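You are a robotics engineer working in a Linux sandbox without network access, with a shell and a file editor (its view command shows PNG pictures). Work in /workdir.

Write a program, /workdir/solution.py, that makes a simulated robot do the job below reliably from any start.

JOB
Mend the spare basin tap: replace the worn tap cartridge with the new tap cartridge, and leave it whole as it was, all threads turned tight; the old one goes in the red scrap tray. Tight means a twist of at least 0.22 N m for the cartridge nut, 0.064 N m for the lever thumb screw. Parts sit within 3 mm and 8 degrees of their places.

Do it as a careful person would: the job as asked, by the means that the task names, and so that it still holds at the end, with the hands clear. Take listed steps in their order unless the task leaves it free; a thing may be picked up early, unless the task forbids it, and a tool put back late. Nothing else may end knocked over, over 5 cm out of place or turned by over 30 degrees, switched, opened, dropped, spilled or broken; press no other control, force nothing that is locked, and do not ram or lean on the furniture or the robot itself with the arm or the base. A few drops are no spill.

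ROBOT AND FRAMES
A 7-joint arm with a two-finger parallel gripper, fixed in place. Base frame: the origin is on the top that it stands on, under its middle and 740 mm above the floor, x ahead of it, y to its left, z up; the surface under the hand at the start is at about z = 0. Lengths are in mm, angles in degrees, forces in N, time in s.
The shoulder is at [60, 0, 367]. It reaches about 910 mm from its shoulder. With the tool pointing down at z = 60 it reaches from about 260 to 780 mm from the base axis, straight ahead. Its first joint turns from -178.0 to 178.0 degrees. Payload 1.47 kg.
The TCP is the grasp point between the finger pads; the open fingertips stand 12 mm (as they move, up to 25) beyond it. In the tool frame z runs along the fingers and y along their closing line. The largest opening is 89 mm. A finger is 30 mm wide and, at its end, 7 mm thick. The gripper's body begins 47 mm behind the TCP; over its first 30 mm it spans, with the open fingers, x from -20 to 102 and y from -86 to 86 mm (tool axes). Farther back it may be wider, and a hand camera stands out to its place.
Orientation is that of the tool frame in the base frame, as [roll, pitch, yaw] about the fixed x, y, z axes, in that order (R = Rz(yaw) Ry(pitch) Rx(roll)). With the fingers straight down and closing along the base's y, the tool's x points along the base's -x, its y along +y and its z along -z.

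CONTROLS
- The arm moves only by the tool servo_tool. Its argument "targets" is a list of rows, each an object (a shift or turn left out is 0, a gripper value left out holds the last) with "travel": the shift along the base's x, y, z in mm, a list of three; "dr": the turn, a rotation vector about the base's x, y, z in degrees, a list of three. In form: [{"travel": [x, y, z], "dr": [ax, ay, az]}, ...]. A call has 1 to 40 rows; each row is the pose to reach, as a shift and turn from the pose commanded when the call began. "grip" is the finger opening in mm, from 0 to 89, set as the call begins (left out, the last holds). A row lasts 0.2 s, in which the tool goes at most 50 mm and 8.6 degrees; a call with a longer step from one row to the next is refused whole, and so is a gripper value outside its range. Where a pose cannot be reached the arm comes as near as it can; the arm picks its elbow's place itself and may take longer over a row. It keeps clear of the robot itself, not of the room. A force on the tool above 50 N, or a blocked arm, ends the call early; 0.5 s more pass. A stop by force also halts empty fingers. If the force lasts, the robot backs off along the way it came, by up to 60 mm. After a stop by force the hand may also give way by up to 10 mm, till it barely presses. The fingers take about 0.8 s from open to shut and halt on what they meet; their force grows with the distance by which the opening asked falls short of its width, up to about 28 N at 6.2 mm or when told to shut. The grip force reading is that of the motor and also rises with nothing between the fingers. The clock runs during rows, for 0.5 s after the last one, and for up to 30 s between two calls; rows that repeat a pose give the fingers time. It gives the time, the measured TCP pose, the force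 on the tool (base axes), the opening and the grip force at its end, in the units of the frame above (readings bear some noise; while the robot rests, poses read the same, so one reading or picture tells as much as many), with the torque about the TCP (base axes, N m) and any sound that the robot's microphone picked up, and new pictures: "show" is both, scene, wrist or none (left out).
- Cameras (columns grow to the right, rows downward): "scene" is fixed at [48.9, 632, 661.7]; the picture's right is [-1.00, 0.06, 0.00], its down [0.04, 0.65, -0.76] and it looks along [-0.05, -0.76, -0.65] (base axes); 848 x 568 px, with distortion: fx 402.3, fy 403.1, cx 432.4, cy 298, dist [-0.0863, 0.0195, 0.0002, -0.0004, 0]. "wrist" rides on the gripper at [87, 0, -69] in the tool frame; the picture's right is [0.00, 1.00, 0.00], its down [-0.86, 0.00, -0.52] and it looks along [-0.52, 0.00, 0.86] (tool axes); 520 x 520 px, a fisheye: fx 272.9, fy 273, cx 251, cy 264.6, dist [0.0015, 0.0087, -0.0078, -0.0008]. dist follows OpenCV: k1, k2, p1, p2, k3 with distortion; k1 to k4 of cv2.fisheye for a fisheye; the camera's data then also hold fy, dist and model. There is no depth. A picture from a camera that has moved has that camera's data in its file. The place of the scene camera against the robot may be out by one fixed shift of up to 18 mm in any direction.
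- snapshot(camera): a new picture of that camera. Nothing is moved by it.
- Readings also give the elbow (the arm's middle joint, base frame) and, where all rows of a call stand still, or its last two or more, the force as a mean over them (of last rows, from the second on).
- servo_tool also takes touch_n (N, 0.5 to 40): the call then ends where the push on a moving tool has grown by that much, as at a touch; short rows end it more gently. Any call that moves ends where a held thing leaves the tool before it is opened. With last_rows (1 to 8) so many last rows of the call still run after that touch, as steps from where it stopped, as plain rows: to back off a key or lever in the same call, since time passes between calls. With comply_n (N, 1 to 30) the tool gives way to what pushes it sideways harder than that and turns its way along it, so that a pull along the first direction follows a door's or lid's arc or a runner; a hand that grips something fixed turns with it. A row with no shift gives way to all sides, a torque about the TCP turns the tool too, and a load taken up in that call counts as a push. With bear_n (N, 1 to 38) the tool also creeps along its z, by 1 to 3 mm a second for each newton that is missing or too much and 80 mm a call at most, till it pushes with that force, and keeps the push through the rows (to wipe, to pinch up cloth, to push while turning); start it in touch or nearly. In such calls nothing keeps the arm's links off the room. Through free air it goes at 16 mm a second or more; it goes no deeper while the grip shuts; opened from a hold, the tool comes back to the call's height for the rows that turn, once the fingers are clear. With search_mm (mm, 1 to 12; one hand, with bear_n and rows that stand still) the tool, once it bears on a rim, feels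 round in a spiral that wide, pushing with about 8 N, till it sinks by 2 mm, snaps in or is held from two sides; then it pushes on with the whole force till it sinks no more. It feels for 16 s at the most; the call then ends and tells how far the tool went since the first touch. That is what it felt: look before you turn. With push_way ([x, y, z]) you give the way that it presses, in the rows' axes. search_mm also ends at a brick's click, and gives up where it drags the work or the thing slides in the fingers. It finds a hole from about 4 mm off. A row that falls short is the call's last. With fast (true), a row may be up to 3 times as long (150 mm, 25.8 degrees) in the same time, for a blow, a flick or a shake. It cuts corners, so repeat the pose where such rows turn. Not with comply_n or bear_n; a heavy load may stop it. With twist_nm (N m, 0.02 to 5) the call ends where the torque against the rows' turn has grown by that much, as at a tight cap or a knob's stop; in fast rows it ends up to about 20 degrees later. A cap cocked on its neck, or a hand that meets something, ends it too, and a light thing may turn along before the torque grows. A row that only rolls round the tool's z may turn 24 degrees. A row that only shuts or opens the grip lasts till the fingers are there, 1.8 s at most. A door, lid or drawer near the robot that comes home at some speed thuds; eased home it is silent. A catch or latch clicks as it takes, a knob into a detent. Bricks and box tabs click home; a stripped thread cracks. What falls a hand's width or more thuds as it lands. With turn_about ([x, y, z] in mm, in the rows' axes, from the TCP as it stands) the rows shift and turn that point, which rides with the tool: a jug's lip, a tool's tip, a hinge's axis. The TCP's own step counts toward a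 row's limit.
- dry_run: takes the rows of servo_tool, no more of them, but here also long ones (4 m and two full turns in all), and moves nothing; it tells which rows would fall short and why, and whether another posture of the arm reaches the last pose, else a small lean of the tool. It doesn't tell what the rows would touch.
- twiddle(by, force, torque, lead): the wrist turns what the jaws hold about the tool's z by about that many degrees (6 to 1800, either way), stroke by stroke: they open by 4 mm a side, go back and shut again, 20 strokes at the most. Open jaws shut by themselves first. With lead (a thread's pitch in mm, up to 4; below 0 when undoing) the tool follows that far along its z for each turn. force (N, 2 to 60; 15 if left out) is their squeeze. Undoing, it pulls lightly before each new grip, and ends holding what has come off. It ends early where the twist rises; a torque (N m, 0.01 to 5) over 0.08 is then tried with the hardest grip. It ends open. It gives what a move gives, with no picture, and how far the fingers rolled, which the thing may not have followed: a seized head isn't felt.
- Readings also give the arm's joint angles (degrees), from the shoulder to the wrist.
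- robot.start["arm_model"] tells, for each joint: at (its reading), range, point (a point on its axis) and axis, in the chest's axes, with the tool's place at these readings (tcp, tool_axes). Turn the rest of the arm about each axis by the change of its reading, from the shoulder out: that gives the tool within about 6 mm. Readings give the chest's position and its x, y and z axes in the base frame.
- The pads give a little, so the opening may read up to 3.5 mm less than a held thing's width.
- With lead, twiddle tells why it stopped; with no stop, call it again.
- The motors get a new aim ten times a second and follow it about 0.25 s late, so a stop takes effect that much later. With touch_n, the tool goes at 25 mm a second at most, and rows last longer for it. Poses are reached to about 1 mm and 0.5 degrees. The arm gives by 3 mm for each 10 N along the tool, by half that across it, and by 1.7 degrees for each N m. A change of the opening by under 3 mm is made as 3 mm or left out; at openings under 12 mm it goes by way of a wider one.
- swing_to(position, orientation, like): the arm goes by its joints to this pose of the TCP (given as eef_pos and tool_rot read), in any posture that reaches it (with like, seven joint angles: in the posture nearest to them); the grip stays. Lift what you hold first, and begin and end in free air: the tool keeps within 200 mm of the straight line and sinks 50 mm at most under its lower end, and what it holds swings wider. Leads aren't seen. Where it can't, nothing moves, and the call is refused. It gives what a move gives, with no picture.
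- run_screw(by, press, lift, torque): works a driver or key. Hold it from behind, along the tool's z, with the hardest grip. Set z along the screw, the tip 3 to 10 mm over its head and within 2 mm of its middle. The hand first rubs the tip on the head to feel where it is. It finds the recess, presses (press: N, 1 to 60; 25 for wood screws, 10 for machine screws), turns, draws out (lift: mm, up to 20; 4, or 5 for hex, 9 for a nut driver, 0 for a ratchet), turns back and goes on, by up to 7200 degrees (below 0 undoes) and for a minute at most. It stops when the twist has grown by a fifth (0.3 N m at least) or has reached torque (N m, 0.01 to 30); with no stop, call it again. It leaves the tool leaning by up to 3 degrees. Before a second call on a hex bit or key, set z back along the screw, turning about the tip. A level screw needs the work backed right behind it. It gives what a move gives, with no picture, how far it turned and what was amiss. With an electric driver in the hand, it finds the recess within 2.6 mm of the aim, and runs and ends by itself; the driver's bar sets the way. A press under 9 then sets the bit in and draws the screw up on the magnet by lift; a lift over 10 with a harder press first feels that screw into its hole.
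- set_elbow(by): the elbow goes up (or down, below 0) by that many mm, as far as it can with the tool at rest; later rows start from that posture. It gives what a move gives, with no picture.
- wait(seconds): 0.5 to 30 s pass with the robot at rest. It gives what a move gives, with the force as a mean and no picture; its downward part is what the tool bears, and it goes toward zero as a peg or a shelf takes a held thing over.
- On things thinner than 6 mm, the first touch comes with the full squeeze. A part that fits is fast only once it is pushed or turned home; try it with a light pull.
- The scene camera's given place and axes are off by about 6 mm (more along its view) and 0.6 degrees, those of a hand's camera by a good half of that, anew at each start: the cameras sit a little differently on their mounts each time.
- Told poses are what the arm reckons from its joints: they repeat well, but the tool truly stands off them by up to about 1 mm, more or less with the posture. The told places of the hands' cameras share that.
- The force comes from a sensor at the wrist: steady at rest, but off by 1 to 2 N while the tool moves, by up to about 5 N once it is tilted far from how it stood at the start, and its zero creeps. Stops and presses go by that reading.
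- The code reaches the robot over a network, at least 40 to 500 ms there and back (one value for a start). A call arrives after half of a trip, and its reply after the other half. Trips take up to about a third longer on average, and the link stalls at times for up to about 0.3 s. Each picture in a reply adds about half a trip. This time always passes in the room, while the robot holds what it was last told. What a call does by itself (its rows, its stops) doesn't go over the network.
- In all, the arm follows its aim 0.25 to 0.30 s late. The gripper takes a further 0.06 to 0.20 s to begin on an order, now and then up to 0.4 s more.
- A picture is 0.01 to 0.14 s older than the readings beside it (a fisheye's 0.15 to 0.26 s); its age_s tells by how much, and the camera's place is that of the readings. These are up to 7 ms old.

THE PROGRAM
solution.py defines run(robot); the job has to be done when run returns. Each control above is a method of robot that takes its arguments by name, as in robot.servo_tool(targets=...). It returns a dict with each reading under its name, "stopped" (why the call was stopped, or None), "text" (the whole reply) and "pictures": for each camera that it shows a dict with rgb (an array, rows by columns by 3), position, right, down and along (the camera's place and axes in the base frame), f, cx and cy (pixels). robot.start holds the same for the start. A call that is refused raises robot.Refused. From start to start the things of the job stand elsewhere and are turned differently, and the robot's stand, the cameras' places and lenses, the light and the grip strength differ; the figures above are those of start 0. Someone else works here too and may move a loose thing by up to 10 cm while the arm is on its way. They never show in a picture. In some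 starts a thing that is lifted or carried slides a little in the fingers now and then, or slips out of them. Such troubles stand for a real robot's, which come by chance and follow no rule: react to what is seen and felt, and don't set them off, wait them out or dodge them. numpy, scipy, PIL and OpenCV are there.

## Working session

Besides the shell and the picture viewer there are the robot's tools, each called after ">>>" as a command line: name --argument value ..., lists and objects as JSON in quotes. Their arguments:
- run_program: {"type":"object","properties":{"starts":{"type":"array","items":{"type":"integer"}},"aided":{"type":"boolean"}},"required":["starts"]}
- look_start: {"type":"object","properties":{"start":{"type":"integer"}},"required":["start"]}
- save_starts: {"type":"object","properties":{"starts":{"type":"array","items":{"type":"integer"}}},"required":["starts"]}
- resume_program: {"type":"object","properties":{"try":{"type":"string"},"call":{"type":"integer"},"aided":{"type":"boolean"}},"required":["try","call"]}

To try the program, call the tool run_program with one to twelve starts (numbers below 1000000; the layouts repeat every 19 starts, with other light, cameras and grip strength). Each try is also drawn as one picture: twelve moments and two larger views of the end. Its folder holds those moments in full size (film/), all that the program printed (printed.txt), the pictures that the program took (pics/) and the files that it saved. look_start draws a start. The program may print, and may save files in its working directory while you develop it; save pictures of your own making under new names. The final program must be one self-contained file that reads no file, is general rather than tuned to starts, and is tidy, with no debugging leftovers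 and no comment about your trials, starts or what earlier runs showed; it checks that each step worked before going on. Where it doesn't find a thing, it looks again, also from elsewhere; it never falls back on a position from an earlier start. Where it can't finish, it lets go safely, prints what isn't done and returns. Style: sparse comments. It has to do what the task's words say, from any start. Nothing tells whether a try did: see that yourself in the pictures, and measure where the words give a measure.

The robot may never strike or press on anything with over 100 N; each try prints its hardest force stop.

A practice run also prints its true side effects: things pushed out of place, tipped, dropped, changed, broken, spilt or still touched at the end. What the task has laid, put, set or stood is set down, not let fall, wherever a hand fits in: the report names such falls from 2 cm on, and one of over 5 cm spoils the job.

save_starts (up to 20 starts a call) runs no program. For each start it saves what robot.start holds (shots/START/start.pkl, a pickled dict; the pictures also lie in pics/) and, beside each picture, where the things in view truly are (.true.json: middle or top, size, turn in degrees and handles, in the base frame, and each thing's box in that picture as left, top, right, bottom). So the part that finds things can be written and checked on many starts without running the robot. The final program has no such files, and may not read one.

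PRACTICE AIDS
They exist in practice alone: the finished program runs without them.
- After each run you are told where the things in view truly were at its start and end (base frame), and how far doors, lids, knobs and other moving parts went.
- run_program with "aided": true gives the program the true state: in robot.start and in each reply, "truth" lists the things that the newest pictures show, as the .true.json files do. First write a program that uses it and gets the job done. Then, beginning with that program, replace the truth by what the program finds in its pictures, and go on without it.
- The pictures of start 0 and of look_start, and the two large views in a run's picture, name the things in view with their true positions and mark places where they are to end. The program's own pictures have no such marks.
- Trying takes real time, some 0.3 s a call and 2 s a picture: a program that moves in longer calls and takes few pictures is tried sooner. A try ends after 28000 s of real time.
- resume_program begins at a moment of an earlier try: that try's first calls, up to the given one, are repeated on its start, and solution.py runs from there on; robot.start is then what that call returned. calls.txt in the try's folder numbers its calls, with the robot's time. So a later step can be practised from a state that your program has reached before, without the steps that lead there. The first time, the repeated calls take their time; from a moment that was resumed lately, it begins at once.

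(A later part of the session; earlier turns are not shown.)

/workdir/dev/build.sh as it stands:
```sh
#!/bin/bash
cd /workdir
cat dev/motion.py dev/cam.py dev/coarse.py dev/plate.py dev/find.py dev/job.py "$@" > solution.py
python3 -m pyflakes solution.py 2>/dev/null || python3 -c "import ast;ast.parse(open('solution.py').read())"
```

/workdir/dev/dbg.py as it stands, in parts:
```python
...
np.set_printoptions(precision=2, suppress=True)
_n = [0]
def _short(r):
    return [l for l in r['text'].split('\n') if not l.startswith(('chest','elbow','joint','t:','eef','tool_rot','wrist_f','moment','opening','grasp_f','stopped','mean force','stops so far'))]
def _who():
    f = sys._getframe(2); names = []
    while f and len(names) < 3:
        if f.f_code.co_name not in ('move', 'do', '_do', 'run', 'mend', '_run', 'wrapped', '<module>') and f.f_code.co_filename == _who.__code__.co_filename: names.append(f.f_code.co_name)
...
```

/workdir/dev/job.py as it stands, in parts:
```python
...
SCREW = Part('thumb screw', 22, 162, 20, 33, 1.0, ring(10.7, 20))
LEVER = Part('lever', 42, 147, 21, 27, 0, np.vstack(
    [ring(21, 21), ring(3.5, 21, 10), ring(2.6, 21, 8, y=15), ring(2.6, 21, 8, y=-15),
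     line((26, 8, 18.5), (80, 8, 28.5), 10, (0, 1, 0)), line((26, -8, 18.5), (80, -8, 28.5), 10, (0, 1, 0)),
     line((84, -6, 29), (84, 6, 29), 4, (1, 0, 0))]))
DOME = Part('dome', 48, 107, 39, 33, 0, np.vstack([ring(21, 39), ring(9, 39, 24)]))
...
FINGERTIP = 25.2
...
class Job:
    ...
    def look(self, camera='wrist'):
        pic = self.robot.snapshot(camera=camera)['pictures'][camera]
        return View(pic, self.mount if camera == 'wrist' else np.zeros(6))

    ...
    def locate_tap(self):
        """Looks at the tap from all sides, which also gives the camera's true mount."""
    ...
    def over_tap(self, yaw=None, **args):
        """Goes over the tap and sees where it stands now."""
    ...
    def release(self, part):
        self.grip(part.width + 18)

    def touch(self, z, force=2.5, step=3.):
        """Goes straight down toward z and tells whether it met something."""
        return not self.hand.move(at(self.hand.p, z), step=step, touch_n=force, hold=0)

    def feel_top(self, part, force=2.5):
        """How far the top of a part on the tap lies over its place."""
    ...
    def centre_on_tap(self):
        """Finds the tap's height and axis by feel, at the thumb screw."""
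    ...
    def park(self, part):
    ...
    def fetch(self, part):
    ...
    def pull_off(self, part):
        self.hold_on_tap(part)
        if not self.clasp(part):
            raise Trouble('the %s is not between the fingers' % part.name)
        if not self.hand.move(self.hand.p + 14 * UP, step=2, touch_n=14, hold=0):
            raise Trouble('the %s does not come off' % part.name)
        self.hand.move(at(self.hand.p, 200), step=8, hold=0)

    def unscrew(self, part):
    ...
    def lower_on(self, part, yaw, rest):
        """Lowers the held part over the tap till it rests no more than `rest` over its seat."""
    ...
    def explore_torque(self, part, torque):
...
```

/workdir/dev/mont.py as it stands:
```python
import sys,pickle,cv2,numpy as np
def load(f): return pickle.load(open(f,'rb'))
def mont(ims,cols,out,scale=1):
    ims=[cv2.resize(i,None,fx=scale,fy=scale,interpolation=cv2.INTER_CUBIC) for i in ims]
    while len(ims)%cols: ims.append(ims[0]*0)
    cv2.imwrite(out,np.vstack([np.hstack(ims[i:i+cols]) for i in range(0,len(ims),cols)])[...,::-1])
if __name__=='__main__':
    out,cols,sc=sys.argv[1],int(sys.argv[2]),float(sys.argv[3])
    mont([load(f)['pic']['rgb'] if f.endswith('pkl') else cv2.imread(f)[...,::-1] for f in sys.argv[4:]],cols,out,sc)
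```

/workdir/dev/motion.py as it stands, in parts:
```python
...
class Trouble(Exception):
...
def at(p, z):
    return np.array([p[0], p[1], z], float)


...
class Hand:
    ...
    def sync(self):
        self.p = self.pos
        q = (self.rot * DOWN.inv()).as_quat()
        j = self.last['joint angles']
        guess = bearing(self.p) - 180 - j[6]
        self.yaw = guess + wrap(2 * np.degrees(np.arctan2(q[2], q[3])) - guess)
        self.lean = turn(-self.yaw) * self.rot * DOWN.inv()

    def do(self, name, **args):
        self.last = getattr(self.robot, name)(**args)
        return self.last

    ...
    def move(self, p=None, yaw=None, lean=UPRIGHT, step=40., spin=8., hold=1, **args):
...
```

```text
#302 explore_torque<screw_on  t595.5 p[521.5, 485.2, 197.3] r[-179.8, 0.0, 18.0] F[-1.8, 2.0, 2.3] M[-0.02, 0.01, 0.01] op21.7/27.7 j7 31.6  
#303 explore_torque<screw_on  t596.6 p[521.5, 485.2, 197.3] r[-179.8, 0.0, 17.0] F[-1.9, 2.0, 2.3] M[-0.01, -0.01, 0.01] op21.7/28.7 j7 32.5  
#304 explore_torque<screw_on  t597.6 p[521.5, 485.2, 197.3] r[-179.8, 0.0, 16.0] F[-1.7, 2.1, 2.3] M[-0.03, 0.0, 0.01] op21.7/27.7 j7 33.4  
#305 explore_torque<screw_on  t598.6 p[521.5, 485.1, 197.3] r[-179.8, 0.0, 15.1] F[-1.7, 2.2, 2.4] M[-0.05, 0.01, 0.01] op21.7/28.0 j7 34.3  
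#306 grip<release<explore_torque {'grip': 40} t599.8 p[521.8, 484.4, 196.8] r[-179.8, 0.0, 15.0] F[0.1, 0.1, 0.0] M[0.0, 0.0, 0.0] op40.5/0.2 j7 34.3  
#307 feel_top  t600.8 p[522.1, 484.6, 218.9] r[-179.8, 0.0, 15.1] F[0.0, 0.3, 0.0] M[-0.02, 0.0, -0.01] op40.5/0.0 j7 34.1  
#308 feel_top {'grip': 14} t604.0 p[522.5, 484.2, 218.9] r[-180.0, -0.1, 90.0] F[0.0, 0.2, -0.1] M[-0.02, -0.01, -0.01] op14.4/0.1 j7 -35.7  
#309 touch<feel_top {'touch_n': 2.5} t606.2 p[522.1, 484.7, 207.7] r[-180.0, -0.1, 90.0] F[-0.4, -0.4, 0.8] M[-0.01, 0.0, 0.0] op14.4/0.5 j7 -35.5 stopped in row 8: touch 
#310 feel_top  t607.0 p[521.8, 484.0, 218.7] r[-180.0, -0.1, 90.0] F[0.2, 0.2, -0.3] M[-0.01, 0.02, -0.01] op14.4/0.0 j7 -35.7  
   == feel_top 0.5999999999999943
TOP 0.5999999999999943
#311 travel<over_tap {'grip': 60} t608.6 p[521.8, 484.2, 220.1] r[-180.0, -0.1, 89.5] F[0.1, 0.1, -0.1] M[0.01, 0.01, -0.01] op59.7/0.0 j7 -35.2  
#312 look over_tap new c [521,486,127] y176 t0; dome [521,485,128] y-180 t0; lever [543,461,162] y43 t0; screw [521,485,173] y54 t0; worn c [251,535,49] y180 t0; spare basin tap [521,523,66] y-180 t0; red scrap tray [249,530,23] y145 t0
   = fit_plate (array([522.57, 510.42,   0.  ]), np.float64(89.80775143928741), np.float64(0.8125))
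   == over_tap (array([520.82, 484.79,   0.  ]), np.float64(89.80775143928741))

start 14: the program ran to its end; ended at 677 s after 295 calls; force stops 0; side effects: none; picture: runs/012_start14/film.png
truly, at the start (base frame, mm): new tap cartridge middle [545.0, 50.0, 45.0], turned 72.0 degrees; tap dome middle [605.0, -60.0, 127.0], turned 135.0 degrees; tap lever middle [628.0, -37.0, 162.0], turned 135.0 degrees; lever thumb screw middle [605.0, -60.0, 172.0], turned 135.0 degrees; red scrap tray inside top [353.0, 142.0, 16.0], turned 135.0 degrees; red scrap tray middle [353.0, 142.0, 23.0], turned 135.0 degrees
truly, at the end (base frame, mm): tap dome middle [605.0, -60.0, 128.0], turned 135.0 degrees; tap lever middle [604.0, -93.0, 162.0], turned -3.0 degrees; lever thumb screw middle [605.0, -60.0, 173.0], turned 18.0 degrees; worn tap cartridge middle [359.0, 143.0, 49.0], turned 134.0 degrees; red scrap tray inside top [354.0, 141.0, 16.0], turned 135.0 degrees; spare basin tap middle [632.0, -33.0, 66.0], turned 135.0 degrees; tap repair board middle [615.0, -49.0, 6.0], turned 135.0 degrees; tap leaflet middle [383.0, -278.0, 133.0], turned 138.0 degrees; red scrap tray middle [354.0, 141.0, 23.0], turned 135.0 degrees
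281 explore_torque<screw_on  t652.5 p[605.0, -60.3, 196.3] r[-179.9, 0.2, -140.1] F[0.1, 0.1, -0.3] M[-0.02, 0.02, 0.03] op21.2/27.6 j7 124.0  
#282 explore_torque<screw_on  t653.9 p[605.0, -60.3, 196.3] r[-179.9, 0.2, -140.9] F[0.0, 0.0, -0.5] M[-0.04, -0.01, 0.04] op21.2/27.7 j7 124.8  
#283 explore_torque<screw_on  t655.2 p[605.0, -60.3, 196.3] r[-179.9, 0.2, -141.9] F[0.1, -0.2, -0.4] M[-0.01, 0.01, 0.03] op21.2/27.8 j7 125.7  
#284 explore_torque<screw_on  t656.5 p[605.0, -60.3, 196.3] r[-179.9, 0.2, -142.8] F[0.0, 0.1, -0.3] M[-0.03, 0.01, 0.02] op21.2/28.2 j7 126.6  
#285 explore_torque<screw_on  t657.9 p[605.0, -60.3, 196.3] r[-179.9, 0.2, -143.8] F[0.1, 0.2, -0.7] M[-0.04, 0.02, 0.03] op21.2/27.7 j7 127.6  
#286 explore_torque<screw_on  t659.2 p[605.0, -60.3, 196.3] r[-179.9, 0.2, -144.8] F[0.1, 0.1, -0.6] M[-0.01, 0.0, 0.04] op21.2/27.9 j7 128.5  
#287 explore_torque<screw_on  t660.5 p[605.0, -60.3, 196.2] r[-180.0, 0.1, -145.8] F[-0.3, 0.4, -0.5] M[-0.06, -0.06, 0.03] op21.2/27.6 j7 129.4  
#288 grip<release<explore_torque {'grip': 40} t662.1 p[605.1, -60.3, 196.2] r[-180.0, 0.1, -145.8] F[0.2, 0.3, -0.7] M[-0.05, 0.02, 0.01] op40.3/0.0 j7 129.4  
#289 feel_top  t663.2 p[605.3, -60.6, 219.2] r[-180.0, 0.1, -145.8] F[0.3, 0.0, -0.7] M[-0.03, 0.04, 0.01] op40.3/0.2 j7 130.3  
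#290 feel_top {'grip': 14} t668.1 p[605.3, -61.0, 218.7] r[179.8, -0.1, 13.6] F[0.2, 0.1, -0.6] M[-0.04, 0.02, 0.02] op14.5/0.1 j7 -20.4  
#291 feel_top {'grip': 14} t670.5 p[605.3, -61.1, 219.4] r[180.0, 0.2, 45.1] F[0.2, 0.2, -0.5] M[-0.04, 0.02, 0.01] op14.5/0.1 j7 -50.5  
#292 touch<feel_top {'touch_n': 2.5} t673.0 p[605.7, -61.3, 207.8] r[-179.9, 0.2, 45.1] F[-0.1, 0.2, 0.2] M[-0.02, 0.01, 0.02] op14.5/0.2 j7 -50.4 stopped in row 8: touch 
#293 feel_top  t674.1 p[604.9, -60.3, 219.0] r[179.9, -0.4, 45.1] F[0.3, 0.1, -0.6] M[-0.03, 0.04, 0.01] op14.5/0.1 j7 -50.7  
   == feel_top 0.700000000000017
TOP 0.700000000000017
#294 travel<over_tap {'grip': 60} t676.1 p[605.0, -60.1, 220.1] r[-180.0, -0.4, 45.1] F[0.1, 0.2, -0.4] M[-0.04, 0.01, 0.0] op59.7/0.2 j7 -50.7  
#295 look over_tap new c [607,-59,127] y134 t0; dome [605,-60,128] y135 t0; lever [604,-93,162] y-3 t0; screw [605,-60,173] y18 t0; worn c [359,143,49] y134 t0; spare basin tap [632,-33,66] y135 t0; red scrap tray [354,141,23] y135 t0
   = fit_plate (array([624.35, -43.59,   0.  ]), np.float64(45.122585374385935), np.float64(0.8125))
   == over_tap (array([605.33, -60.5 ,   0.  ]), np.float64(45.122585374385935))

start 15: the program ran to its end; ended at 431 s after 231 calls; force stops 0; side effects: none; picture: runs/012_start15/film.png
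truly, at the start (base frame, mm): new tap cartridge middle [479.0, 125.0, 45.0], turned -3.0 degrees; tap dome middle [534.0, 11.0, 127.0], turned 135.0 degrees; tap lever middle [557.0, 34.0, 162.0], turned 135.0 degrees; lever thumb screw middle [534.0, 11.0, 172.0], turned 135.0 degrees; red scrap tray inside top [283.0, 212.0, 16.0], turned 135.0 degrees; tap leaflet middle [357.0, -263.0, 133.0], turned 127.0 degrees
truly, at the end (base frame, mm): new tap cartridge middle [534.0, 12.0, 127.0], turned 136.0 degrees; tap dome middle [533.0, 11.0, 128.0], turned 134.0 degrees; tap lever middle [590.0, 68.0, 98.0], turned 135.0 degrees; lever thumb screw middle [621.0, -92.0, 22.0], turned 79.0 degrees; worn tap cartridge middle [289.0, 217.0, 49.0], turned 135.0 degrees; red scrap tray inside top [283.0, 212.0, 16.0], turned 135.0 degrees; spare basin tap middle [560.0, 38.0, 66.0], turned 135.0 degrees; tap repair board middle [544.0, 22.0, 6.0], turned 135.0 degrees; tap leaflet middle [357.0, -263.0, 133.0], turned 127.0 degrees
op48.8/28.2 j7 -31.8  
#219 travel<over_tap<lower_on  t414.5 p[533.4, 11.9, 219.7] r[-179.8, 0.1, 45.4] F[0.2, -0.3, -0.7] M[0.04, 0.03, -0.02] op48.8/28.2 j7 -44.7  
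#220 look over_tap<lower_on new c [534,12,127] y136 t0; c nut [533,11,124] y51 t0; dome [533,11,206] y135 t0; lever [590,68,98] y135 t178; screw [621,-92,22] y79 t0; worn c [289,217,49] y135 t0; spare basin tap [560,38,66] y135 t0; red scrap tray [283,212,23] y135 t0
   = fit_plate (array([552.22,  30.22,   0.  ]), np.float64(44.926488432969165), np.float64(0.8333333333333334))
   == over_tap (array([533.04,  11.5 ,   0.  ]), np.float64(44.926488432969165))
#221 lower_on  t415.7 p[533.3, 11.7, 198.8] r[-179.8, 0.1, 45.4] F[0.0, -0.1, -0.5] M[0.02, 0.0, -0.01] op48.8/27.4 j7 -45.0  
#222 touch<lower_on {'touch_n': 3} t420.5 p[533.8, 11.9, 141.3] r[-179.8, 0.1, 45.4] F[0.2, 0.2, 0.2] M[0.01, -0.04, -0.01] op48.8/27.9 j7 -45.6 stopped in row 21: touch 
PECK dome 0 0 1.4000000000000057
#223 grip<release {'grip': 66} t421.9 p[532.7, 11.9, 141.1] r[-179.9, 0.0, 45.4] F[0.2, -0.1, -0.3] M[0.01, 0.03, -0.01] op66.0/0.0 j7 -45.5  
#224 feel_top  t422.9 p[531.6, 11.8, 182.6] r[-179.8, 0.1, 45.4] F[0.0, -0.2, -0.5] M[0.04, 0.02, -0.01] op66.0/0.1 j7 -45.0  
#225 feel_top {'grip': 20} t424.3 p[532.0, 11.9, 182.7] r[-179.9, 0.0, 44.6] F[0.2, 0.1, -0.4] M[-0.02, 0.03, -0.02] op19.6/0.1 j7 -44.2  
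#226 touch<feel_top {'touch_n': 6} t426.6 p[532.7, 11.4, 172.9] r[-179.9, 0.1, 44.6] F[0.0, -0.1, 0.3] M[0.01, 0.01, -0.01] op19.6/0.0 j7 -44.4 stopped in row 8: touch 
#227 feel_top  t427.4 p[532.6, 11.8, 183.1] r[-179.9, 0.0, 44.6] F[0.1, -0.2, -0.1] M[0.03, -0.01, -0.02] op19.6/0.1 j7 -44.2  
   == feel_top 1.8000000000000114
TOP 1.8000000000000114
CHECKPOINT fetch 227 ['lever']
#228 travel<fetch  t428.2 p[531.9, 11.0, 219.6] r[179.9, -0.2, 44.6] F[0.1, -0.1, -0.5] M[0.03, 0.02, -0.02] op19.6/0.1 j7 -44.0  
#229 travel<fetch {'grip': 60} t429.6 p[670.5, -43.0, 219.8] r[-180.0, -0.1, 45.1] F[0.2, -0.1, -0.2] M[-0.01, 0.02, -0.01] op59.5/0.1 j7 -51.0  
#230 fetch  t431.2 p[670.2, -42.0, 93.0] r[179.9, -0.1, 45.1] F[0.1, 0.3, -0.4] M[-0.05, 0.03, 0.0] op59.5/0.1 j7 -51.2  
#231 look sight<fetch new c [534,12,127] y136 t0; dome [533,11,128] y134 t0; lever [590,68,98] y135 t178; screw [621,-92,22] y79 t0; worn c [289,217,49] y135 t0; spare basin tap [560,38,66] y135 t0
   == sight (None, [array([-3.72, -1.22,  0.  ]), array([-2.13, -1.05,  0.  ]), array([-1.59, -0.53,  0.  ])])
Not done: the lever was not picked up
```

```bash
cd /workdir/runs; awk '/CHECKPOINT fetch .*nut/{f=1} f' 012_start0/printed.txt | grep -v "^   =\|travel<\|feel_top" | sed 's/ j7 [-0-9.]*//; s/; worn c.*//' | cut -c1-330 | head -90
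```

```text
CHECKPOINT fetch 196 ['cartridge nut']
#199 fetch  t307.1 p[637.8, 155.2, 95.1] r[180.0, 0.0, 44.8] F[-0.3, 0.1, -0.3] M[-0.02, -0.06, -0.01] op58.9/0.0  
#200 look sight<fetch new c [642,-23,128] y135 t0; c nut [639,156,25] y81 t0; dome [465,2,32] y135 t0; lever [697,-163,27] y135 t0; screw [515,52,22] y82 t0
#201 take<fetch  t308.2 p[637.8, 156.3, 95.2] r[180.0, 0.0, 44.8] F[-0.3, 0.1, -0.1] M[-0.02, -0.07, -0.01] op58.9/0.1  
#202 take<fetch  t309.0 p[638.3, 156.5, 75.5] r[180.0, -0.1, 44.8] F[-0.4, -0.2, -0.1] M[0.03, -0.08, -0.01] op58.9/0.1  
#203 touch<take<fetch {'touch_n': 4} t311.1 p[638.8, 155.9, 40.1] r[179.9, -0.1, 44.8] F[-0.1, 0.1, 0.4] M[-0.01, -0.04, -0.01] op58.9/0.0  
#204 grip<clasp<take {'grip': 0} t312.9 p[637.9, 156.5, 39.9] r[179.9, 0.0, 44.7] F[-0.2, 0.5, 0.0] M[-0.06, -0.03, -0.01] op41.6/27.2  
#205 take<fetch  t314.0 p[638.1, 155.9, 60.2] r[180.0, 0.0, 44.7] F[0.0, 0.6, -0.9] M[-0.1, -0.01, -0.01] op41.6/27.5  
CHECKPOINT lower_on 205 ['cartridge nut', 0, 9]
#208 look over_tap<lower_on new c [642,-23,128] y135 t0; c nut [640,-23,204] y81 t0; dome [465,2,32] y135 t0; lever [697,-163,27] y135 t0; screw [515,52,22] y82 t0
#209 lower_on  t318.3 p[639.1, -24.5, 194.0] r[-179.9, 0.0, 44.9] F[-0.3, 0.4, -1.2] M[-0.07, -0.07, -0.01] op41.6/26.9  
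#210 touch<lower_on {'touch_n': 3} t322.8 p[639.2, -25.2, 144.1] r[-180.0, 0.0, 44.9] F[-0.7, -0.2, 0.1] M[-0.03, -0.08, -0.03] op41.6/27.6 stopped in row 19: touch 
PECK cartridge nut 0 0 3.3999999999999773
CHECKPOINT screw_on 210 ['cartridge nut', 0.3]
#211 screw_on twiddle{'by': 720, 'force': 20, 'lead': 1.5, 'torque': 0.3} t364.8 p[639.0, -24.8, 141.9] r[-179.6, 0.3, -134.9] F[-0.2, 0.4, 0.2] M[-0.07, -0.03, -0.01] op62.9/0.2  ['fingers rolled: 720.0', 'strokes: 5']
#212 screw_on twiddle{'by': 720, 'force': 20, 'lead': 1.5, 'torque': 0.3} t402.2 p[639.2, -24.7, 140.9] r[-179.9, -0.2, -93.6] F[-0.3, 0.5, -0.1] M[-0.07, -0.06, -0.01] op62.4/0.1 the twist at the wrist rose to the torque asked for ['fingers rolled: 368.0', 'strokes: 4']
SCREWED cartridge nut 0.19999999999998863
#213 explore_torque<screw_on  t403.2 p[639.2, -24.7, 140.8] r[-179.9, -0.2, -93.6] F[-0.2, 0.3, 0.1] M[-0.05, -0.05, -0.01] op62.4/0.1  
#214 grip<clasp<explore_torque {'grip': 0} t405.1 p[639.2, -24.7, 140.8] r[-180.0, -0.2, -93.6] F[-0.6, 0.7, 0.0] M[-0.21, -0.66, -0.03] op40.8/27.3  
#215 explore_torque<screw_on  t406.1 p[639.2, -24.7, 140.7] r[180.0, -0.2, -93.8] F[-1.3, 0.9, 1.5] M[-0.04, 0.25, 0.41] op41.3/27.9  
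#216 grip<release<explore_torque {'grip': 59} t407.4 p[639.2, -24.7, 140.6] r[180.0, -0.2, -94.4] F[-0.2, 0.5, 0.0] M[-0.08, -0.04, 0.0] op59.7/0.0  
TOP 0.0
CHECKPOINT fetch 220 ['dome']
#223 fetch  t420.7 p[464.1, 0.5, 99.3] r[-179.9, 0.2, 44.5] F[-0.2, 0.5, 0.4] M[-0.08, -0.03, 0.0] op65.6/0.0  
#224 look sight<fetch new c [642,-23,127] y135 t0; dome [465,2,32] y135 t0; lever [697,-163,27] y135 t0; screw [515,52,22] y82 t0
#225 take<fetch  t421.7 p[464.2, 0.5, 99.6] r[-179.9, 0.1, 44.5] F[-0.2, 0.9, 0.3] M[-0.13, -0.04, 0.0] op65.6/0.0  
#226 take<fetch  t422.7 p[464.3, 0.4, 79.7] r[-179.9, 0.2, 44.5] F[0.0, 0.6, 0.1] M[-0.09, -0.03, 0.0] op65.6/0.1  
#227 touch<take<fetch {'touch_n': 4} t424.8 p[464.3, 0.3, 45.3] r[-179.9, 0.2, 44.5] F[-0.1, 0.3, 0.3] M[-0.05, -0.03, 0.0] op65.6/0.2  
#228 grip<clasp<take {'grip': 0} t426.6 p[464.2, 0.3, 45.2] r[-179.9, 0.2, 44.5] F[-0.3, 0.3, 0.5] M[-0.05, -0.06, 0.0] op48.9/27.5  
#229 take<fetch  t427.7 p[463.9, 1.7, 64.0] r[-179.9, 0.2, 44.5] F[0.1, 0.5, 0.0] M[-0.08, 0.0, -0.02] op48.9/27.8  
CHECKPOINT lower_on 229 ['dome', 0, 3]
#232 look over_tap<lower_on new c [642,-23,127] y135 t0; c nut [640,-24,124] y57 t0; dome [640,-24,207] y135 t0; lever [697,-163,27] y135 t0; screw [515,52,22] y82 t0
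#233 lower_on  t432.0 p[639.1, -25.2, 198.4] r[-179.9, 0.1, 44.5] F[0.2, 0.3, -0.2] M[-0.05, 0.01, -0.01] op48.9/27.2  
#234 touch<lower_on {'touch_n': 3} t435.3 p[639.0, -24.7, 164.5] r[-179.9, 0.2, 44.5] F[-0.5, 0.5, -0.2] M[-0.1, -0.08, 0.0] op48.9/27.4 stopped in row 13: touch 
PECK dome 0 0 24.799999999999983
#235 lower_on  t436.2 p[639.1, -24.8, 169.6] r[179.8, -0.2, 45.0] F[-0.7, 0.4, -0.2] M[-0.05, -0.12, -0.01] op48.9/27.5  
#236 lower_on  t437.2 p[638.6, -25.7, 169.2] r[179.8, -0.1, 45.0] F[-0.4, 0.3, -0.1] M[-0.04, -0.08, -0.01] op48.9/27.4  
#237 touch<lower_on {'touch_n': 3} t440.2 p[638.6, -25.7, 141.2] r[179.8, -0.1, 45.0] F[0.0, 0.3, 0.8] M[-0.02, -0.03, 0.0] op48.9/27.9 stopped in row 12: touch 
PECK dome 1.5 0 1.4999999999999716
#238 grip<release {'grip': 66} t441.7 p[638.6, -25.7, 141.1] r[179.8, -0.1, 45.0] F[0.2, 0.4, 0.3] M[-0.08, 0.02, 0.0] op65.9/0.1  
TOP 1.4000000000000057
CHECKPOINT fetch 242 ['lever']
#245 fetch  t451.5 p[672.4, -186.4, 92.5] r[180.0, 0.1, 45.0] F[-0.5, 0.3, 0.1] M[-0.04, -0.1, -0.01] op59.7/0.1  
#246 look sight<fetch new c [642,-23,127] y135 t0; dome [640,-24,128] y136 t0; lever [697,-163,27] y135 t0; screw [515,52,22] y82 t0; spare basin tap [667,3,66] y135 t0
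#247 take<fetch  t452.6 p[672.5, -186.6, 93.3] r[-180.0, 0.1, 45.5] F[-0.7, 0.4, 0.2] M[-0.07, -0.13, 0.0] op59.7/0.1  
#248 take<fetch  t453.6 p[671.8, -186.1, 73.6] r[-180.0, 0.1, 45.5] F[-0.2, 0.5, 0.1] M[-0.08, -0.05, 0.0] op59.7/0.0  
#249 touch<take<fetch {'touch_n': 4} t455.7 p[671.9, -185.8, 38.3] r[-180.0, 0.1, 45.5] F[-0.4, 0.6, 0.5] M[-0.09, -0.06, 0.0] op59.7/0.1  
#250 grip<clasp<take {'grip': 0} t457.5 p[672.0, -186.0, 38.6] r[-180.0, 0.0, 45.5] F[-0.3, 0.4, 0.3] M[-0.06, -0.04, 0.0] op42.1/28.1  
#251 take<fetch  t458.6 p[672.1, -186.0, 58.3] r[-180.0, 0.1, 45.5] F[-0.2, 0.4, -1.1] M[-0.06, -0.03, 0.0] op42.1/27.8  
CHECKPOINT lower_on 251 ['lever', 0, 9]
#254 look over_tap<lower_on new c [642,-23,127] y135 t0; dome [640,-24,128] y136 t0; lever [663,-1,208] y134 t0; screw [515,52,22] y82 t0
#255 lower_on  t463.1 p[638.5, -24.6, 192.6] r[179.8, 0.1, 45.0] F[-0.3, 0.4, -1.1] M[-0.07, -0.06, 0.0] op42.1/27.7  
#256 touch<lower_on {'touch_n': 3} t465.4 p[638.9, -24.8, 174.3] r[179.8, 0.0, 45.0] F[-0.1, 0.7, 0.2] M[-0.11, -0.09, -0.01] op42.1/27.8 stopped in row 8: touch 
PECK lever 0 0 0.5999999999999943
#257   t466.5 p[638.9, -24.8, 174.3] r[179.8, 0.0, 45.0] F[-1.0, 0.5, 2.3] M[-0.05, -0.08, 0.0] op42.1/27.3  
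#258   t467.5 p[638.9, -24.6, 174.2] r[179.7, 0.0, 45.0] F[-0.6, 0.0, 4.9] M[-0.13, -0.04, 0.0] op42.1/27.5  
#259   t468.6 p[639.0, -24.7, 174.2] r[179.7, -0.1, 45.0] F[-1.5, 0.7, 6.5] M[-0.08, -0.04, 0.0] op42.1/27.0  
#260   t469.6 p[639.1, -24.7, 174.2] r[179.7, -0.1, 45.0] F[-2.3, 0.6, 8.3] M[-0.06, 0.01, 0.0] op42.1/27.1  
#261   t470.7 p[639.3, -24.8, 174.1] r[179.7, -0.1, 45.0] F[-4.5, 0.8, 11.8] M[-0.08, 0.03, 0.0] op42.1/27.2  
#262   t471.8 p[639.4, -24.8, 174.1] r[179.7, 0.0, 45.0] F[-5.6, -0.1, 13.5] M[-0.09, 0.11, 0.0] op42.1/27.6  
#263   t472.8 p[639.8, -24.7, 173.5] r[179.7, -0.1, 45.0] F[-7.2, 0.1, 15.9] M[-0.09, 0.11, 0.0] op42.1/27.2  
#264   t473.9 p[640.1, -24.4, 172.5] r[179.7, -0.1, 45.0] F[-7.3, 1.4, 16.3] M[-0.11, 0.06, 0.0] op42.1/27.1  
#265   t475.0 p[639.8, -24.4, 171.9] r[179.6, -0.2, 45.0] F[-6.1, 1.0, 16.9] M[-0.09, 0.06, 0.0] op42.1/27.6  
#266   t476.0 p[640.2, -24.5, 170.8] r[179.6, -0.2, 45.0] F[-6.6, 1.2, 18.1] M[-0.09, 0.08, 0.01] op42.1/26.9  
#267   t477.1 p[640.4, -24.5, 170.6] r[179.7, -0.2, 45.0] F[-8.2, 1.1, 20.9] M[-0.03, 0.15, 0.01] op42.1/27.4  
#268   t478.1 p[640.5, -24.5, 170.5] r[179.7, -0.2, 45.0] F[-9.5, 1.0, 23.1] M[-0.02, 0.18, 0.0] op42.1/27.9  
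#269   t479.2 p[639.5, -24.3, 171.2] r[179.8, 0.0, 45.0] F[0.0, 0.3, 1.4] M[-0.05, -0.1, 0.0] op42.1/27.5  
#270 grip<release {'grip': 60} t480.5 p[640.0, -24.3, 170.4] r[179.8, 0.1, 45.0] F[-0.2, 0.1, 0.4] M[-0.02, -0.05, 0.0] op60.5/0.0  
TOP 0.799999999999983
CHECKPOINT fetch 274 ['thumb screw']
#277 fetch  t490.1 p[513.6, 51.0, 99.1] r[-179.8, 0.4, 45.0] F[0.2, 0.2, 0.4] M[-0.04, 0.01, -0.01] op40.5/0.1  
#278 look sight<fetch new c [642,-23,127] y135 t0; dome [640,-24,128] y135 t0; lever [664,-2,163] y133 t0; screw [515,52,22] y82 t0
#279 take<fetch  t491.1 p[514.3, 52.2, 99.4] r[-179.8, 0.4, 45.0] F[0.3, 0.4, 0.1] M[-0.06, 0.02, -0.01] op40.5/0.0  
#280 take<fetch  t492.0 p[514.1, 51.4, 79.5] r[-179.8, 0.4, 45.0] F[-0.2, 0.5, 0.5] M[-0.08, -0.04, 0.0] op40.5/0.1  
#281 touch<take<fetch {'touch_n': 4} t494.2 p[514.5, 52.0, 44.4] r[-179.8, 0.3, 45.0] F[-0.4, 0.5, 0.3] M[-0.07, -0.07, 0.01] op40.5/0.1  
#282 grip<clasp<take {'grip': 0} t495.5 p[514.4, 52.1, 44.3] r[-179.8, 0.3, 45.0] F[-0.4, 0.4, 0.6] M[-0.07, -0.07, 0.01] op21.6/27.6  
#283 take<fetch  t496.5 p[514.3, 52.0, 64.6] r[-179.8, 0.4, 45.0] F[0.2, 0.2, -0.1] M[-0.03, 0.01, -0.01] op21.6/27.9  
CHECKPOINT lower_on 283 ['thumb screw', 0, 5]
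#286 look over_tap<lower_on new c [642,-23,127] y135 t0; dome [640,-24,128] y135 t0; lever [664,-2,163] y133 t0; screw [638,-25,197] y83 t0
#287 lower_on  t500.9 p[639.2, -24.7, 206.0] r[-179.9, 0.2, 45.0] F[-0.6, 0.6, 0.3] M[-0.08, -0.11, 0.0] op21.6/28.0  
#288 touch<lower_on {'touch_n': 3} t502.6 p[639.8, -24.3, 197.1] r[180.0, 0.2, 45.0] F[-0.3, 0.5, 0.6] M[-0.11, -0.08, 0.0] op21.6/28.2 stopped in row 5: touch 
PECK thumb screw 0 0 2.3999999999999773
CHECKPOINT screw_on 288 ['thumb screw', 0.09]
#289 screw_on twiddle{'by': 720, 'force': 20, 'lead': 1.0, 'torque': 0.09} t542.8 p[639.5, -24.8, 195.8] r[179.3, 0.4, -135.6] F[-0.1, 0.4, 0.3] M[-0.07, -0.04, -0.01] op32.4/0.1  ['fingers rolled: 720.0', 'strokes: 5']
#290 screw_on twiddle{'by': 720, 'force': 20, 'lead': 1.0, 'torque': 0.09} t566.9 p[639.5, -25.0, 195.7] r[-178.9, 1.1, -11.9] F[-0.5, 0.6, 0.0] M[-0.1, -0.09, -0.01] op32.4/0.0 the twist at the wrist rose to the torque asked for ['fingers rolled: 53.0', 'strokes: 3']
SCREWED thumb screw 0.9999999999999716
#291 explore_torque<screw_on  t568.0 p[639.7, -24.4, 195.9] r[-179.7, -0.1, -11.9] F[0.1, 0.1, 0.4] M[-0.02, 0.0, 0.0] op32.4/0.1  
#292 grip<clasp<explore_torque {'grip': 0} t569.2 p[639.6, -24.7, 195.8] r[-179.8, -0.1, -11.9] F[-0.3, -1.0, 0.8] M[-0.04, 0.0, -0.01] op21.6/27.9  
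#293 explore_torque<screw_on  t570.3 p[639.6, -24.7, 195.8] r[-179.9, -0.1, -12.7] F[-0.1, -0.7, 0.2] M[-0.01, -0.02, 0.01] op21.6/28.5  
#294 explore_torque<screw_on  t571.4 p[639.6, -24.7, 195.7] r[-179.9, -0.1, -13.8] F[-0.2, -0.4, 0.2] M[0.01, -0.04, 0.01] op21.6/28.4  
```

```bash
cd /workdir/runs; for s in 0 2 3 5 6 7 9 10 11 12 14 15; do echo "S$s: $(grep -h 'PECK\|^TOP\|SCREWED' 012_start$s/printed.txt | sed -E 's/(\.[0-9])[0-9]+/\1/; s/PECK //; s/cartridge//; s/thumb//' | tr '\n' '|')"; done
```

```text
S0: new  0 0 21.3|new  1.5 0 10.3|new  -1.5 0 10.1|new  3 0 10.2|new  -3 0 13.2|new  0.8 1.4 -0.5|TOP 0.0| nut 0 0 3.3|SCREWED  nut 0.1|TOP 0.0|dome 0 0 24.7|dome 1.5 0 1.4|TOP 1.4|lever 0 0 0.5|TOP 0.7| screw 0 0 2.3|SCREWED  screw 0.9|TOP 0.4|
S2: new  0 0 13.9|new  1.5 0 -0.2|TOP 0.0| nut 0 0 3.9|SCREWED  nut -1.4|TOP 0.6|dome 0 0 1.0|TOP 1.8|lever 0 0 11.6|lever 1.5 0 1.7|TOP 1.0| screw 0 0 3.0|SCREWED  screw 0.6|TOP 0.7|
S3: new  0 0 22.7|new  1.5 0 20.8|new  -1.5 0 23.1|new  3 0 -0.9|TOP 0.1| nut 0 0 3.9|SCREWED  nut 1.0|TOP 0.2|dome 0 0 1.2|TOP 1.7|lever 0 0 0.1|TOP 1.0| screw 0 0 2.4|SCREWED  screw 1.0|TOP 0.5|
S5: new  0 0 21.5|new  1.5 0 21.8|new  -1.5 0 23.2|new  3 0 21.3|new  -3 0 23.3|new  0.8 1.4 21.6|new  -0.8 -1.4 23.0|new  0.8 -1.4 6.8|new  -0.8 1.4 8.3|new  4.5 0 9.7|new  -4.5 0 17.5|new  2.3 1.4 21.4|new  -2.3 -1.4 23.4|new  2.3 -1.4 -0.4|TOP 0.1| nut 0 0 3.5|SCREWED  nut -0.4|TOP 0.4|dome 0 0 0.8|TOP 1.5|lever 0 0 1.0|TOP 1.0| screw 0 0 2.1|SCREWED  screw 0.4|TOP 0.5|
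S6: new  0 0 20.8|new  1.5 0 20.7|new  -1.5 0 23.3|new  3 0 -0.7|TOP 0.0|
S7: new  0 0 24.0|new  1.5 0 22.5|new  -1.5 0 23.7|new  3 0 -0.3|TOP 0.0| nut 0 0 3.2|SCREWED  nut -0.9|TOP 0.3|dome 0 0 1.0|TOP 1.9|lever 0 0 11.5|lever 1.5 0 0.1|TOP 0.9| screw 0 0 3.7|SCREWED  screw 2.7|TOP 0.8|
S9: new  0 0 -0.3|TOP -inf| nut 0 0 3.4|SCREWED  nut 7.4|TOP 0.2|dome 0 0 24.2|dome 1.5 0 30.0|dome -1.5 0 25.0|dome 3 0 29.5|dome -3 0 29.6|dome 0.8 1.4 21.4|dome -0.8 -1.4 25.5|dome 0.8 -1.4 29.8|dome -0.8 1.4 1.2|TOP 1.7|lever 0 0 1.8|TOP 1.0| screw 0 0 2.5|SCREWED  screw 1.9|TOP 0.6|
S10: new  0 0 23.9|new  1.5 0 2.6|new  -1.5 0 4.4|new  3 0 1.6|TOP 0.0| nut 0 0 3.5|SCREWED  nut -1.0|TOP 0.2|dome 0 0 1.0|TOP 1.9|lever 0 0 0.1|TOP 1.0| screw 0 0 2.5|SCREWED  screw 1.0|TOP 0.7|
S11: 
S12: new  0 0 22.1|new  1.5 0 -0.0|TOP -inf| nut 0 0 26.6| nut 1.5 0 26.6| nut -1.5 0 7.0|SCREWED  nut 0.6|TOP 0.3|dome 0 0 1.0|TOP 1.5|lever 0 0 1.0|TOP 0.7| screw 0 0 2.7|SCREWED  screw 1.5|TOP 0.5|
S14: new  0 0 23.9|new  1.5 0 0.0|TOP 0.2| nut 0 0 4.0|SCREWED  nut 2.6|TOP 0.5|dome 0 0 0.6|TOP 1.7|lever 0 0 0.5|TOP 1.0| screw 0 0 2.6|SCREWED  screw 1.2|TOP 0.7|
S15: new  0 0 -0.2|TOP 0.0| nut 0 0 4.1|SCREWED  nut 0.1|TOP 0.2|dome 0 0 1.4|TOP 1.8|
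```

```bash
cd /workdir/runs; grep -n "" 012_start11/printed.txt | grep -B6 -A1 "held thing left" | sed 's/ j7 [-0-9.]*//' | cut -c1-250; echo; grep -B7 -A8 "held thing left" 012_start15/printed.txt | sed 's/ j7 [-0-9.]*//; s/; worn c.*//' | cut -c1-250; grep -c "held thing left" 012_start*/printed.txt | tr '\n' ' '; grep -h "heard" 012_start*/printed.txt | sed -E 's/^#[0-9]+ ([^ ]*) .*heard/\1/' | sort | uniq -c; python3 ../dev/mont.py /tmp/m.png 3 1 012_start11/v147.pkl 012_start15/v220.pkl 012_start6/v195.pkl
```

```text
152:#131 unscrew {'fast': True} t210.2 p[673.7, 12.1, 144.6] r[-179.8, -0.3, 0.6] F[0.2, -0.1, 0.0] M[0.03, 0.03, 0.01] op55.2/0.0  
153:#132 unscrew {'fast': True} t212.1 p[673.0, 11.9, 144.1] r[-179.8, -0.3, -139.2] F[0.0, -0.3, -0.1] M[0.04, 0.0, 0.01] op55.2/0.1  
154:#133 grip<clasp<unscrew {'grip': 0} t213.9 p[673.7, 10.3, 144.6] r[-179.5, -0.3, -138.9] F[3.4, -2.8, -0.1] M[0.07, 0.0, 0.02] op41.2/23.2  
155:#134 unscrew {'fast': True} t215.7 p[676.2, 10.9, 145.0] r[-179.7, -0.9, 1.0] F[7.6, -1.5, 0.1] M[0.14, -0.26, -0.02] op41.2/23.9  
156:#135 unscrew {'fast': True} t217.6 p[673.4, 12.1, 145.5] r[-179.8, -0.1, 141.2] F[0.2, 0.1, 0.1] M[0.06, -0.03, 0.01] op41.2/23.0  
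157:#136 unscrew {'touch_n': 3} t219.1 p[673.2, 11.7, 152.4] r[-179.9, -0.2, 141.2] F[-0.2, -0.4, -0.7] M[0.05, -0.03, 0.01] op40.8/23.5  
158:#137 unscrew  t220.9 p[672.9, 12.5, 199.4] r[180.0, -0.5, 141.2] F[-0.1, -0.4, 0.1] M[0.06, 0.0, 0.01] op6.0/2.7 stopped in row 7: the held thing left the tool 
159:#138 travel<park  t221.8 p[672.7, 12.3, 219.1] r[-179.9, -0.1, 141.2] F[-0.1, -0.1, 0.0] M[0.02, -0.01, 0.01] op0.0/19.8  

   = fit_plate (array([552.88,  29.7 ,   0.  ]), np.float64(44.88419605259825), np.float64(0.7916666666666666))
   == over_tap (array([533.69,  10.98,   0.  ]), np.float64(44.88419605259825))
#75 hold_on_tap<pull_off  t121.7 p[534.1, 10.6, 203.6] r[179.9, 0.0, 44.8] F[0.0, -0.2, -0.1] M[0.02, -0.01, -0.01] op59.5/0.1  
#76 touch<hold_on_tap<pull_off {'touch_n': 4} t123.5 p[533.6, 10.9, 173.7] r[180.0, 0.0, 44.8] F[0.0, -0.3, 0.1] M[0.04, 0.0, 0.0] op59.5/0.0  
#77 grip<clasp<pull_off {'grip': 0} t125.5 p[533.5, 10.7, 173.5] r[179.9, 0.0, 44.8] F[-0.1, -0.1, 0.0] M[0.03, 0.0, -0.01] op42.0/28.0  
#78 pull_off {'touch_n': 14} t127.5 p[533.9, 11.2, 187.5] r[179.9, 0.0, 44.8] F[0.1, -0.3, -1.0] M[0.03, 0.01, -0.02] op42.0/28.0  ['heard: pop']
#79 pull_off  t128.5 p[534.2, 11.2, 199.4] r[179.9, 0.0, 44.8] F[0.5, -0.1, -0.4] M[0.01, 0.06, -0.01] op42.4/0.1  
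#80 travel<park  t129.1 p[534.3, 11.1, 205.0] r[179.8, 0.0, 44.7] F[0.0, -0.1, -0.3] M[0.01, 0.0, -0.01] op12.3/1.8 stopped in row 1: the held thing left the tool 
#81 travel<park  t130.7 p[670.6, -41.8, 219.6] r[179.9, 0.0, 44.8] F[0.2, 0.1, -0.1] M[-0.01, 0.02, -0.02] op0.0/22.6  
#82 put_down<park  t132.3 p[670.1, -42.4, 63.5] r[179.9, 0.1, 44.7] F[0.0, -0.1, -0.2] M[0.02, 0.0, -0.01] op0.0/22.4  
#83 touch<put_down<park {'touch_n': 2} t135.7 p[670.8, -42.2, 36.5] r[179.9, 0.0, 44.8] F[0.0, 0.0, 0.3] M[0.0, 0.03, -0.01] op0.0/22.7 stopped in row 13: touch 
#84 grip<release<put_down {'grip': 60} t137.0 p[670.4, -42.0, 35.9] r[-179.7, 0.0, 44.8] F[-0.1, -0.1, 0.1] M[0.0, -0.01, -0.01] op60.1/0.0  
#85 put_down<park  t138.4 p[670.6, -42.1, 94.0] r[-179.7, -0.1, 44.8] F[0.3, -0.1, 0.1] M[0.02, 0.03, -0.01] op60.1/0.1  
#86 look sight<park new c [479,125,45] y-3 t0; dome [534,11,127] y135 t0; lever [590,68,98] y135 t178; screw [621,-92,22] y79 t0
   == sight (None, [array([-3.72, -1.22,  0.  ])])
#87 travel<over_tap<hold_on_tap  t140.0 p[670.5, -42.3, 219.9] r[-179.7, 0.0, 44.8] F[-0.1, -0.3, -0.2] M[0.03, -0.01, 0.0] op60.1/0.0  
012_start0/printed.txt:0 012_start10/printed.txt:0 012_start11/printed.txt:1 012_start12/printed.txt:0 012_start14/printed.txt:0 012_start15/printed.txt:1 012_start2/printed.txt:0 012_start3/printed.txt:0 012_start5/printed.txt:0 012_start6/printed.txt:0 012_start7/printed.txt:0 012_start9/printed.txt:0       3 grip<clasp<pull_off: pop']
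     21 pull_off: pop']
```

View /tmp/m.png

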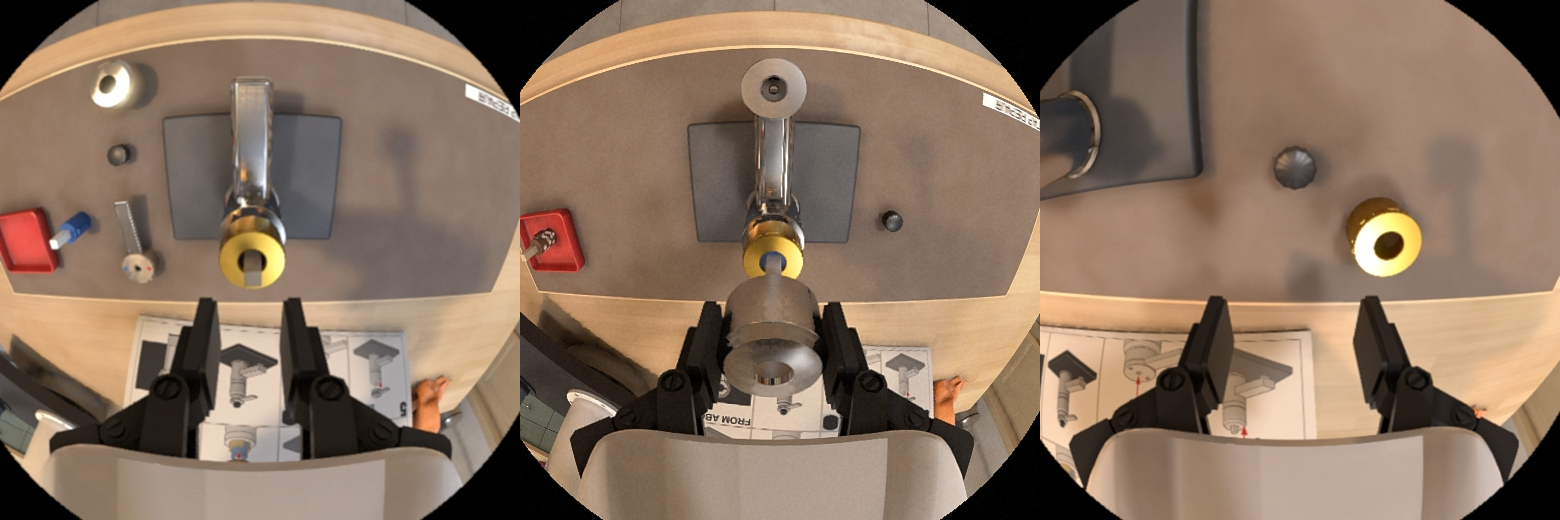

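```bash
cd /workdir; python3 - <<'EOF'
p='dev/dbg.py'; s=open(p).read()
s=s.replace("_n = [0]\n","""_n = [0]
import builtins
def print(*a):
    with open('log.txt', 'a') as f: builtins.print(*a, file=f)
    if a and str(a[0]).startswith(('Not done', 'Done')): builtins.print(*a)
""",1)
open(p,'w').write(s)
EOF
cat > dev/x1.py <<'EOF'


def press(self, part, variant, forces):
    hand = self.hand
    z = part.seat + part.height + FINGERTIP + self.dz
    hand.move(at(self.axis, z + 12), hold=0)
    hand.move(grip=20, hold=3)
    self.touch(z - 5, 2, 2)
    for f in forces:
        args = dict(bear_n=f)
        if variant % 2: args['comply_n'] = 1.5
        hand.do('servo_tool', targets=[{}] * 6, **args)
        hand.sync()
        print('PRESS', part.name, f, hand.pos[2] - z, hand.force)
    hand.move(at(self.axis, z + 12), hold=0)
    print('TOP', part.name, self.feel_top(part))

def experiment(self):
    hand = self.hand
    variant = int(abs(self.robot.start['pictures']['scene']['position'][0]) * 10) % 4
    print('VARIANT', variant)
    self.locate_tap()
    self.centre_on_tap()
    self.unscrew(SCREW); self.park(SCREW)
    print('TOP0 lever', self.feel_top(LEVER) if self.over_tap() else 0)
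    self.pull_off(LEVER); self.park(LEVER)
    print('TOP0 dome', self.feel_top(DOME) if self.over_tap() else 0)
    self.pull_off(DOME)
    for part, rest in ((DOME, 3), (LEVER, 3)):
        if part is LEVER: self.fetch(LEVER)
        if not self.lower_on(part, 0, rest): raise Trouble('lower')
        if variant >= 2:
            for f in (6, 10, 14):
                hand.do('servo_tool', targets=[{}] * 5, bear_n=f, **({'comply_n': 1.5} if variant % 2 else {})); hand.sync()
                print('HELD', part.name, f, hand.pos[2] - part.seat - part.hold - self.dz, hand.force)
        self.release(part)
        print('TOP', part.name, self.feel_top(part))
        press(self, part, variant, (8, 14, 20, 26, 32))
    self.fetch(SCREW)
    if not self.lower_on(SCREW, 0, 5): raise Trouble('screw')
    for i in range(12):
        hand.do('twiddle', by=120, force=20, lead=1.0, torque=0.09); hand.sync()
        stop = hand.stopped
        self.look()
        if stop: break
    self.explore_torque(SCREW, 0.09)
    print('TOP', self.feel_top(SCREW))
    self.over_tap(grip=60)
Job.mend = experiment
EOF
dev/build.sh dev/dbg.py dev/x1.py
```

```text
(no output)
```

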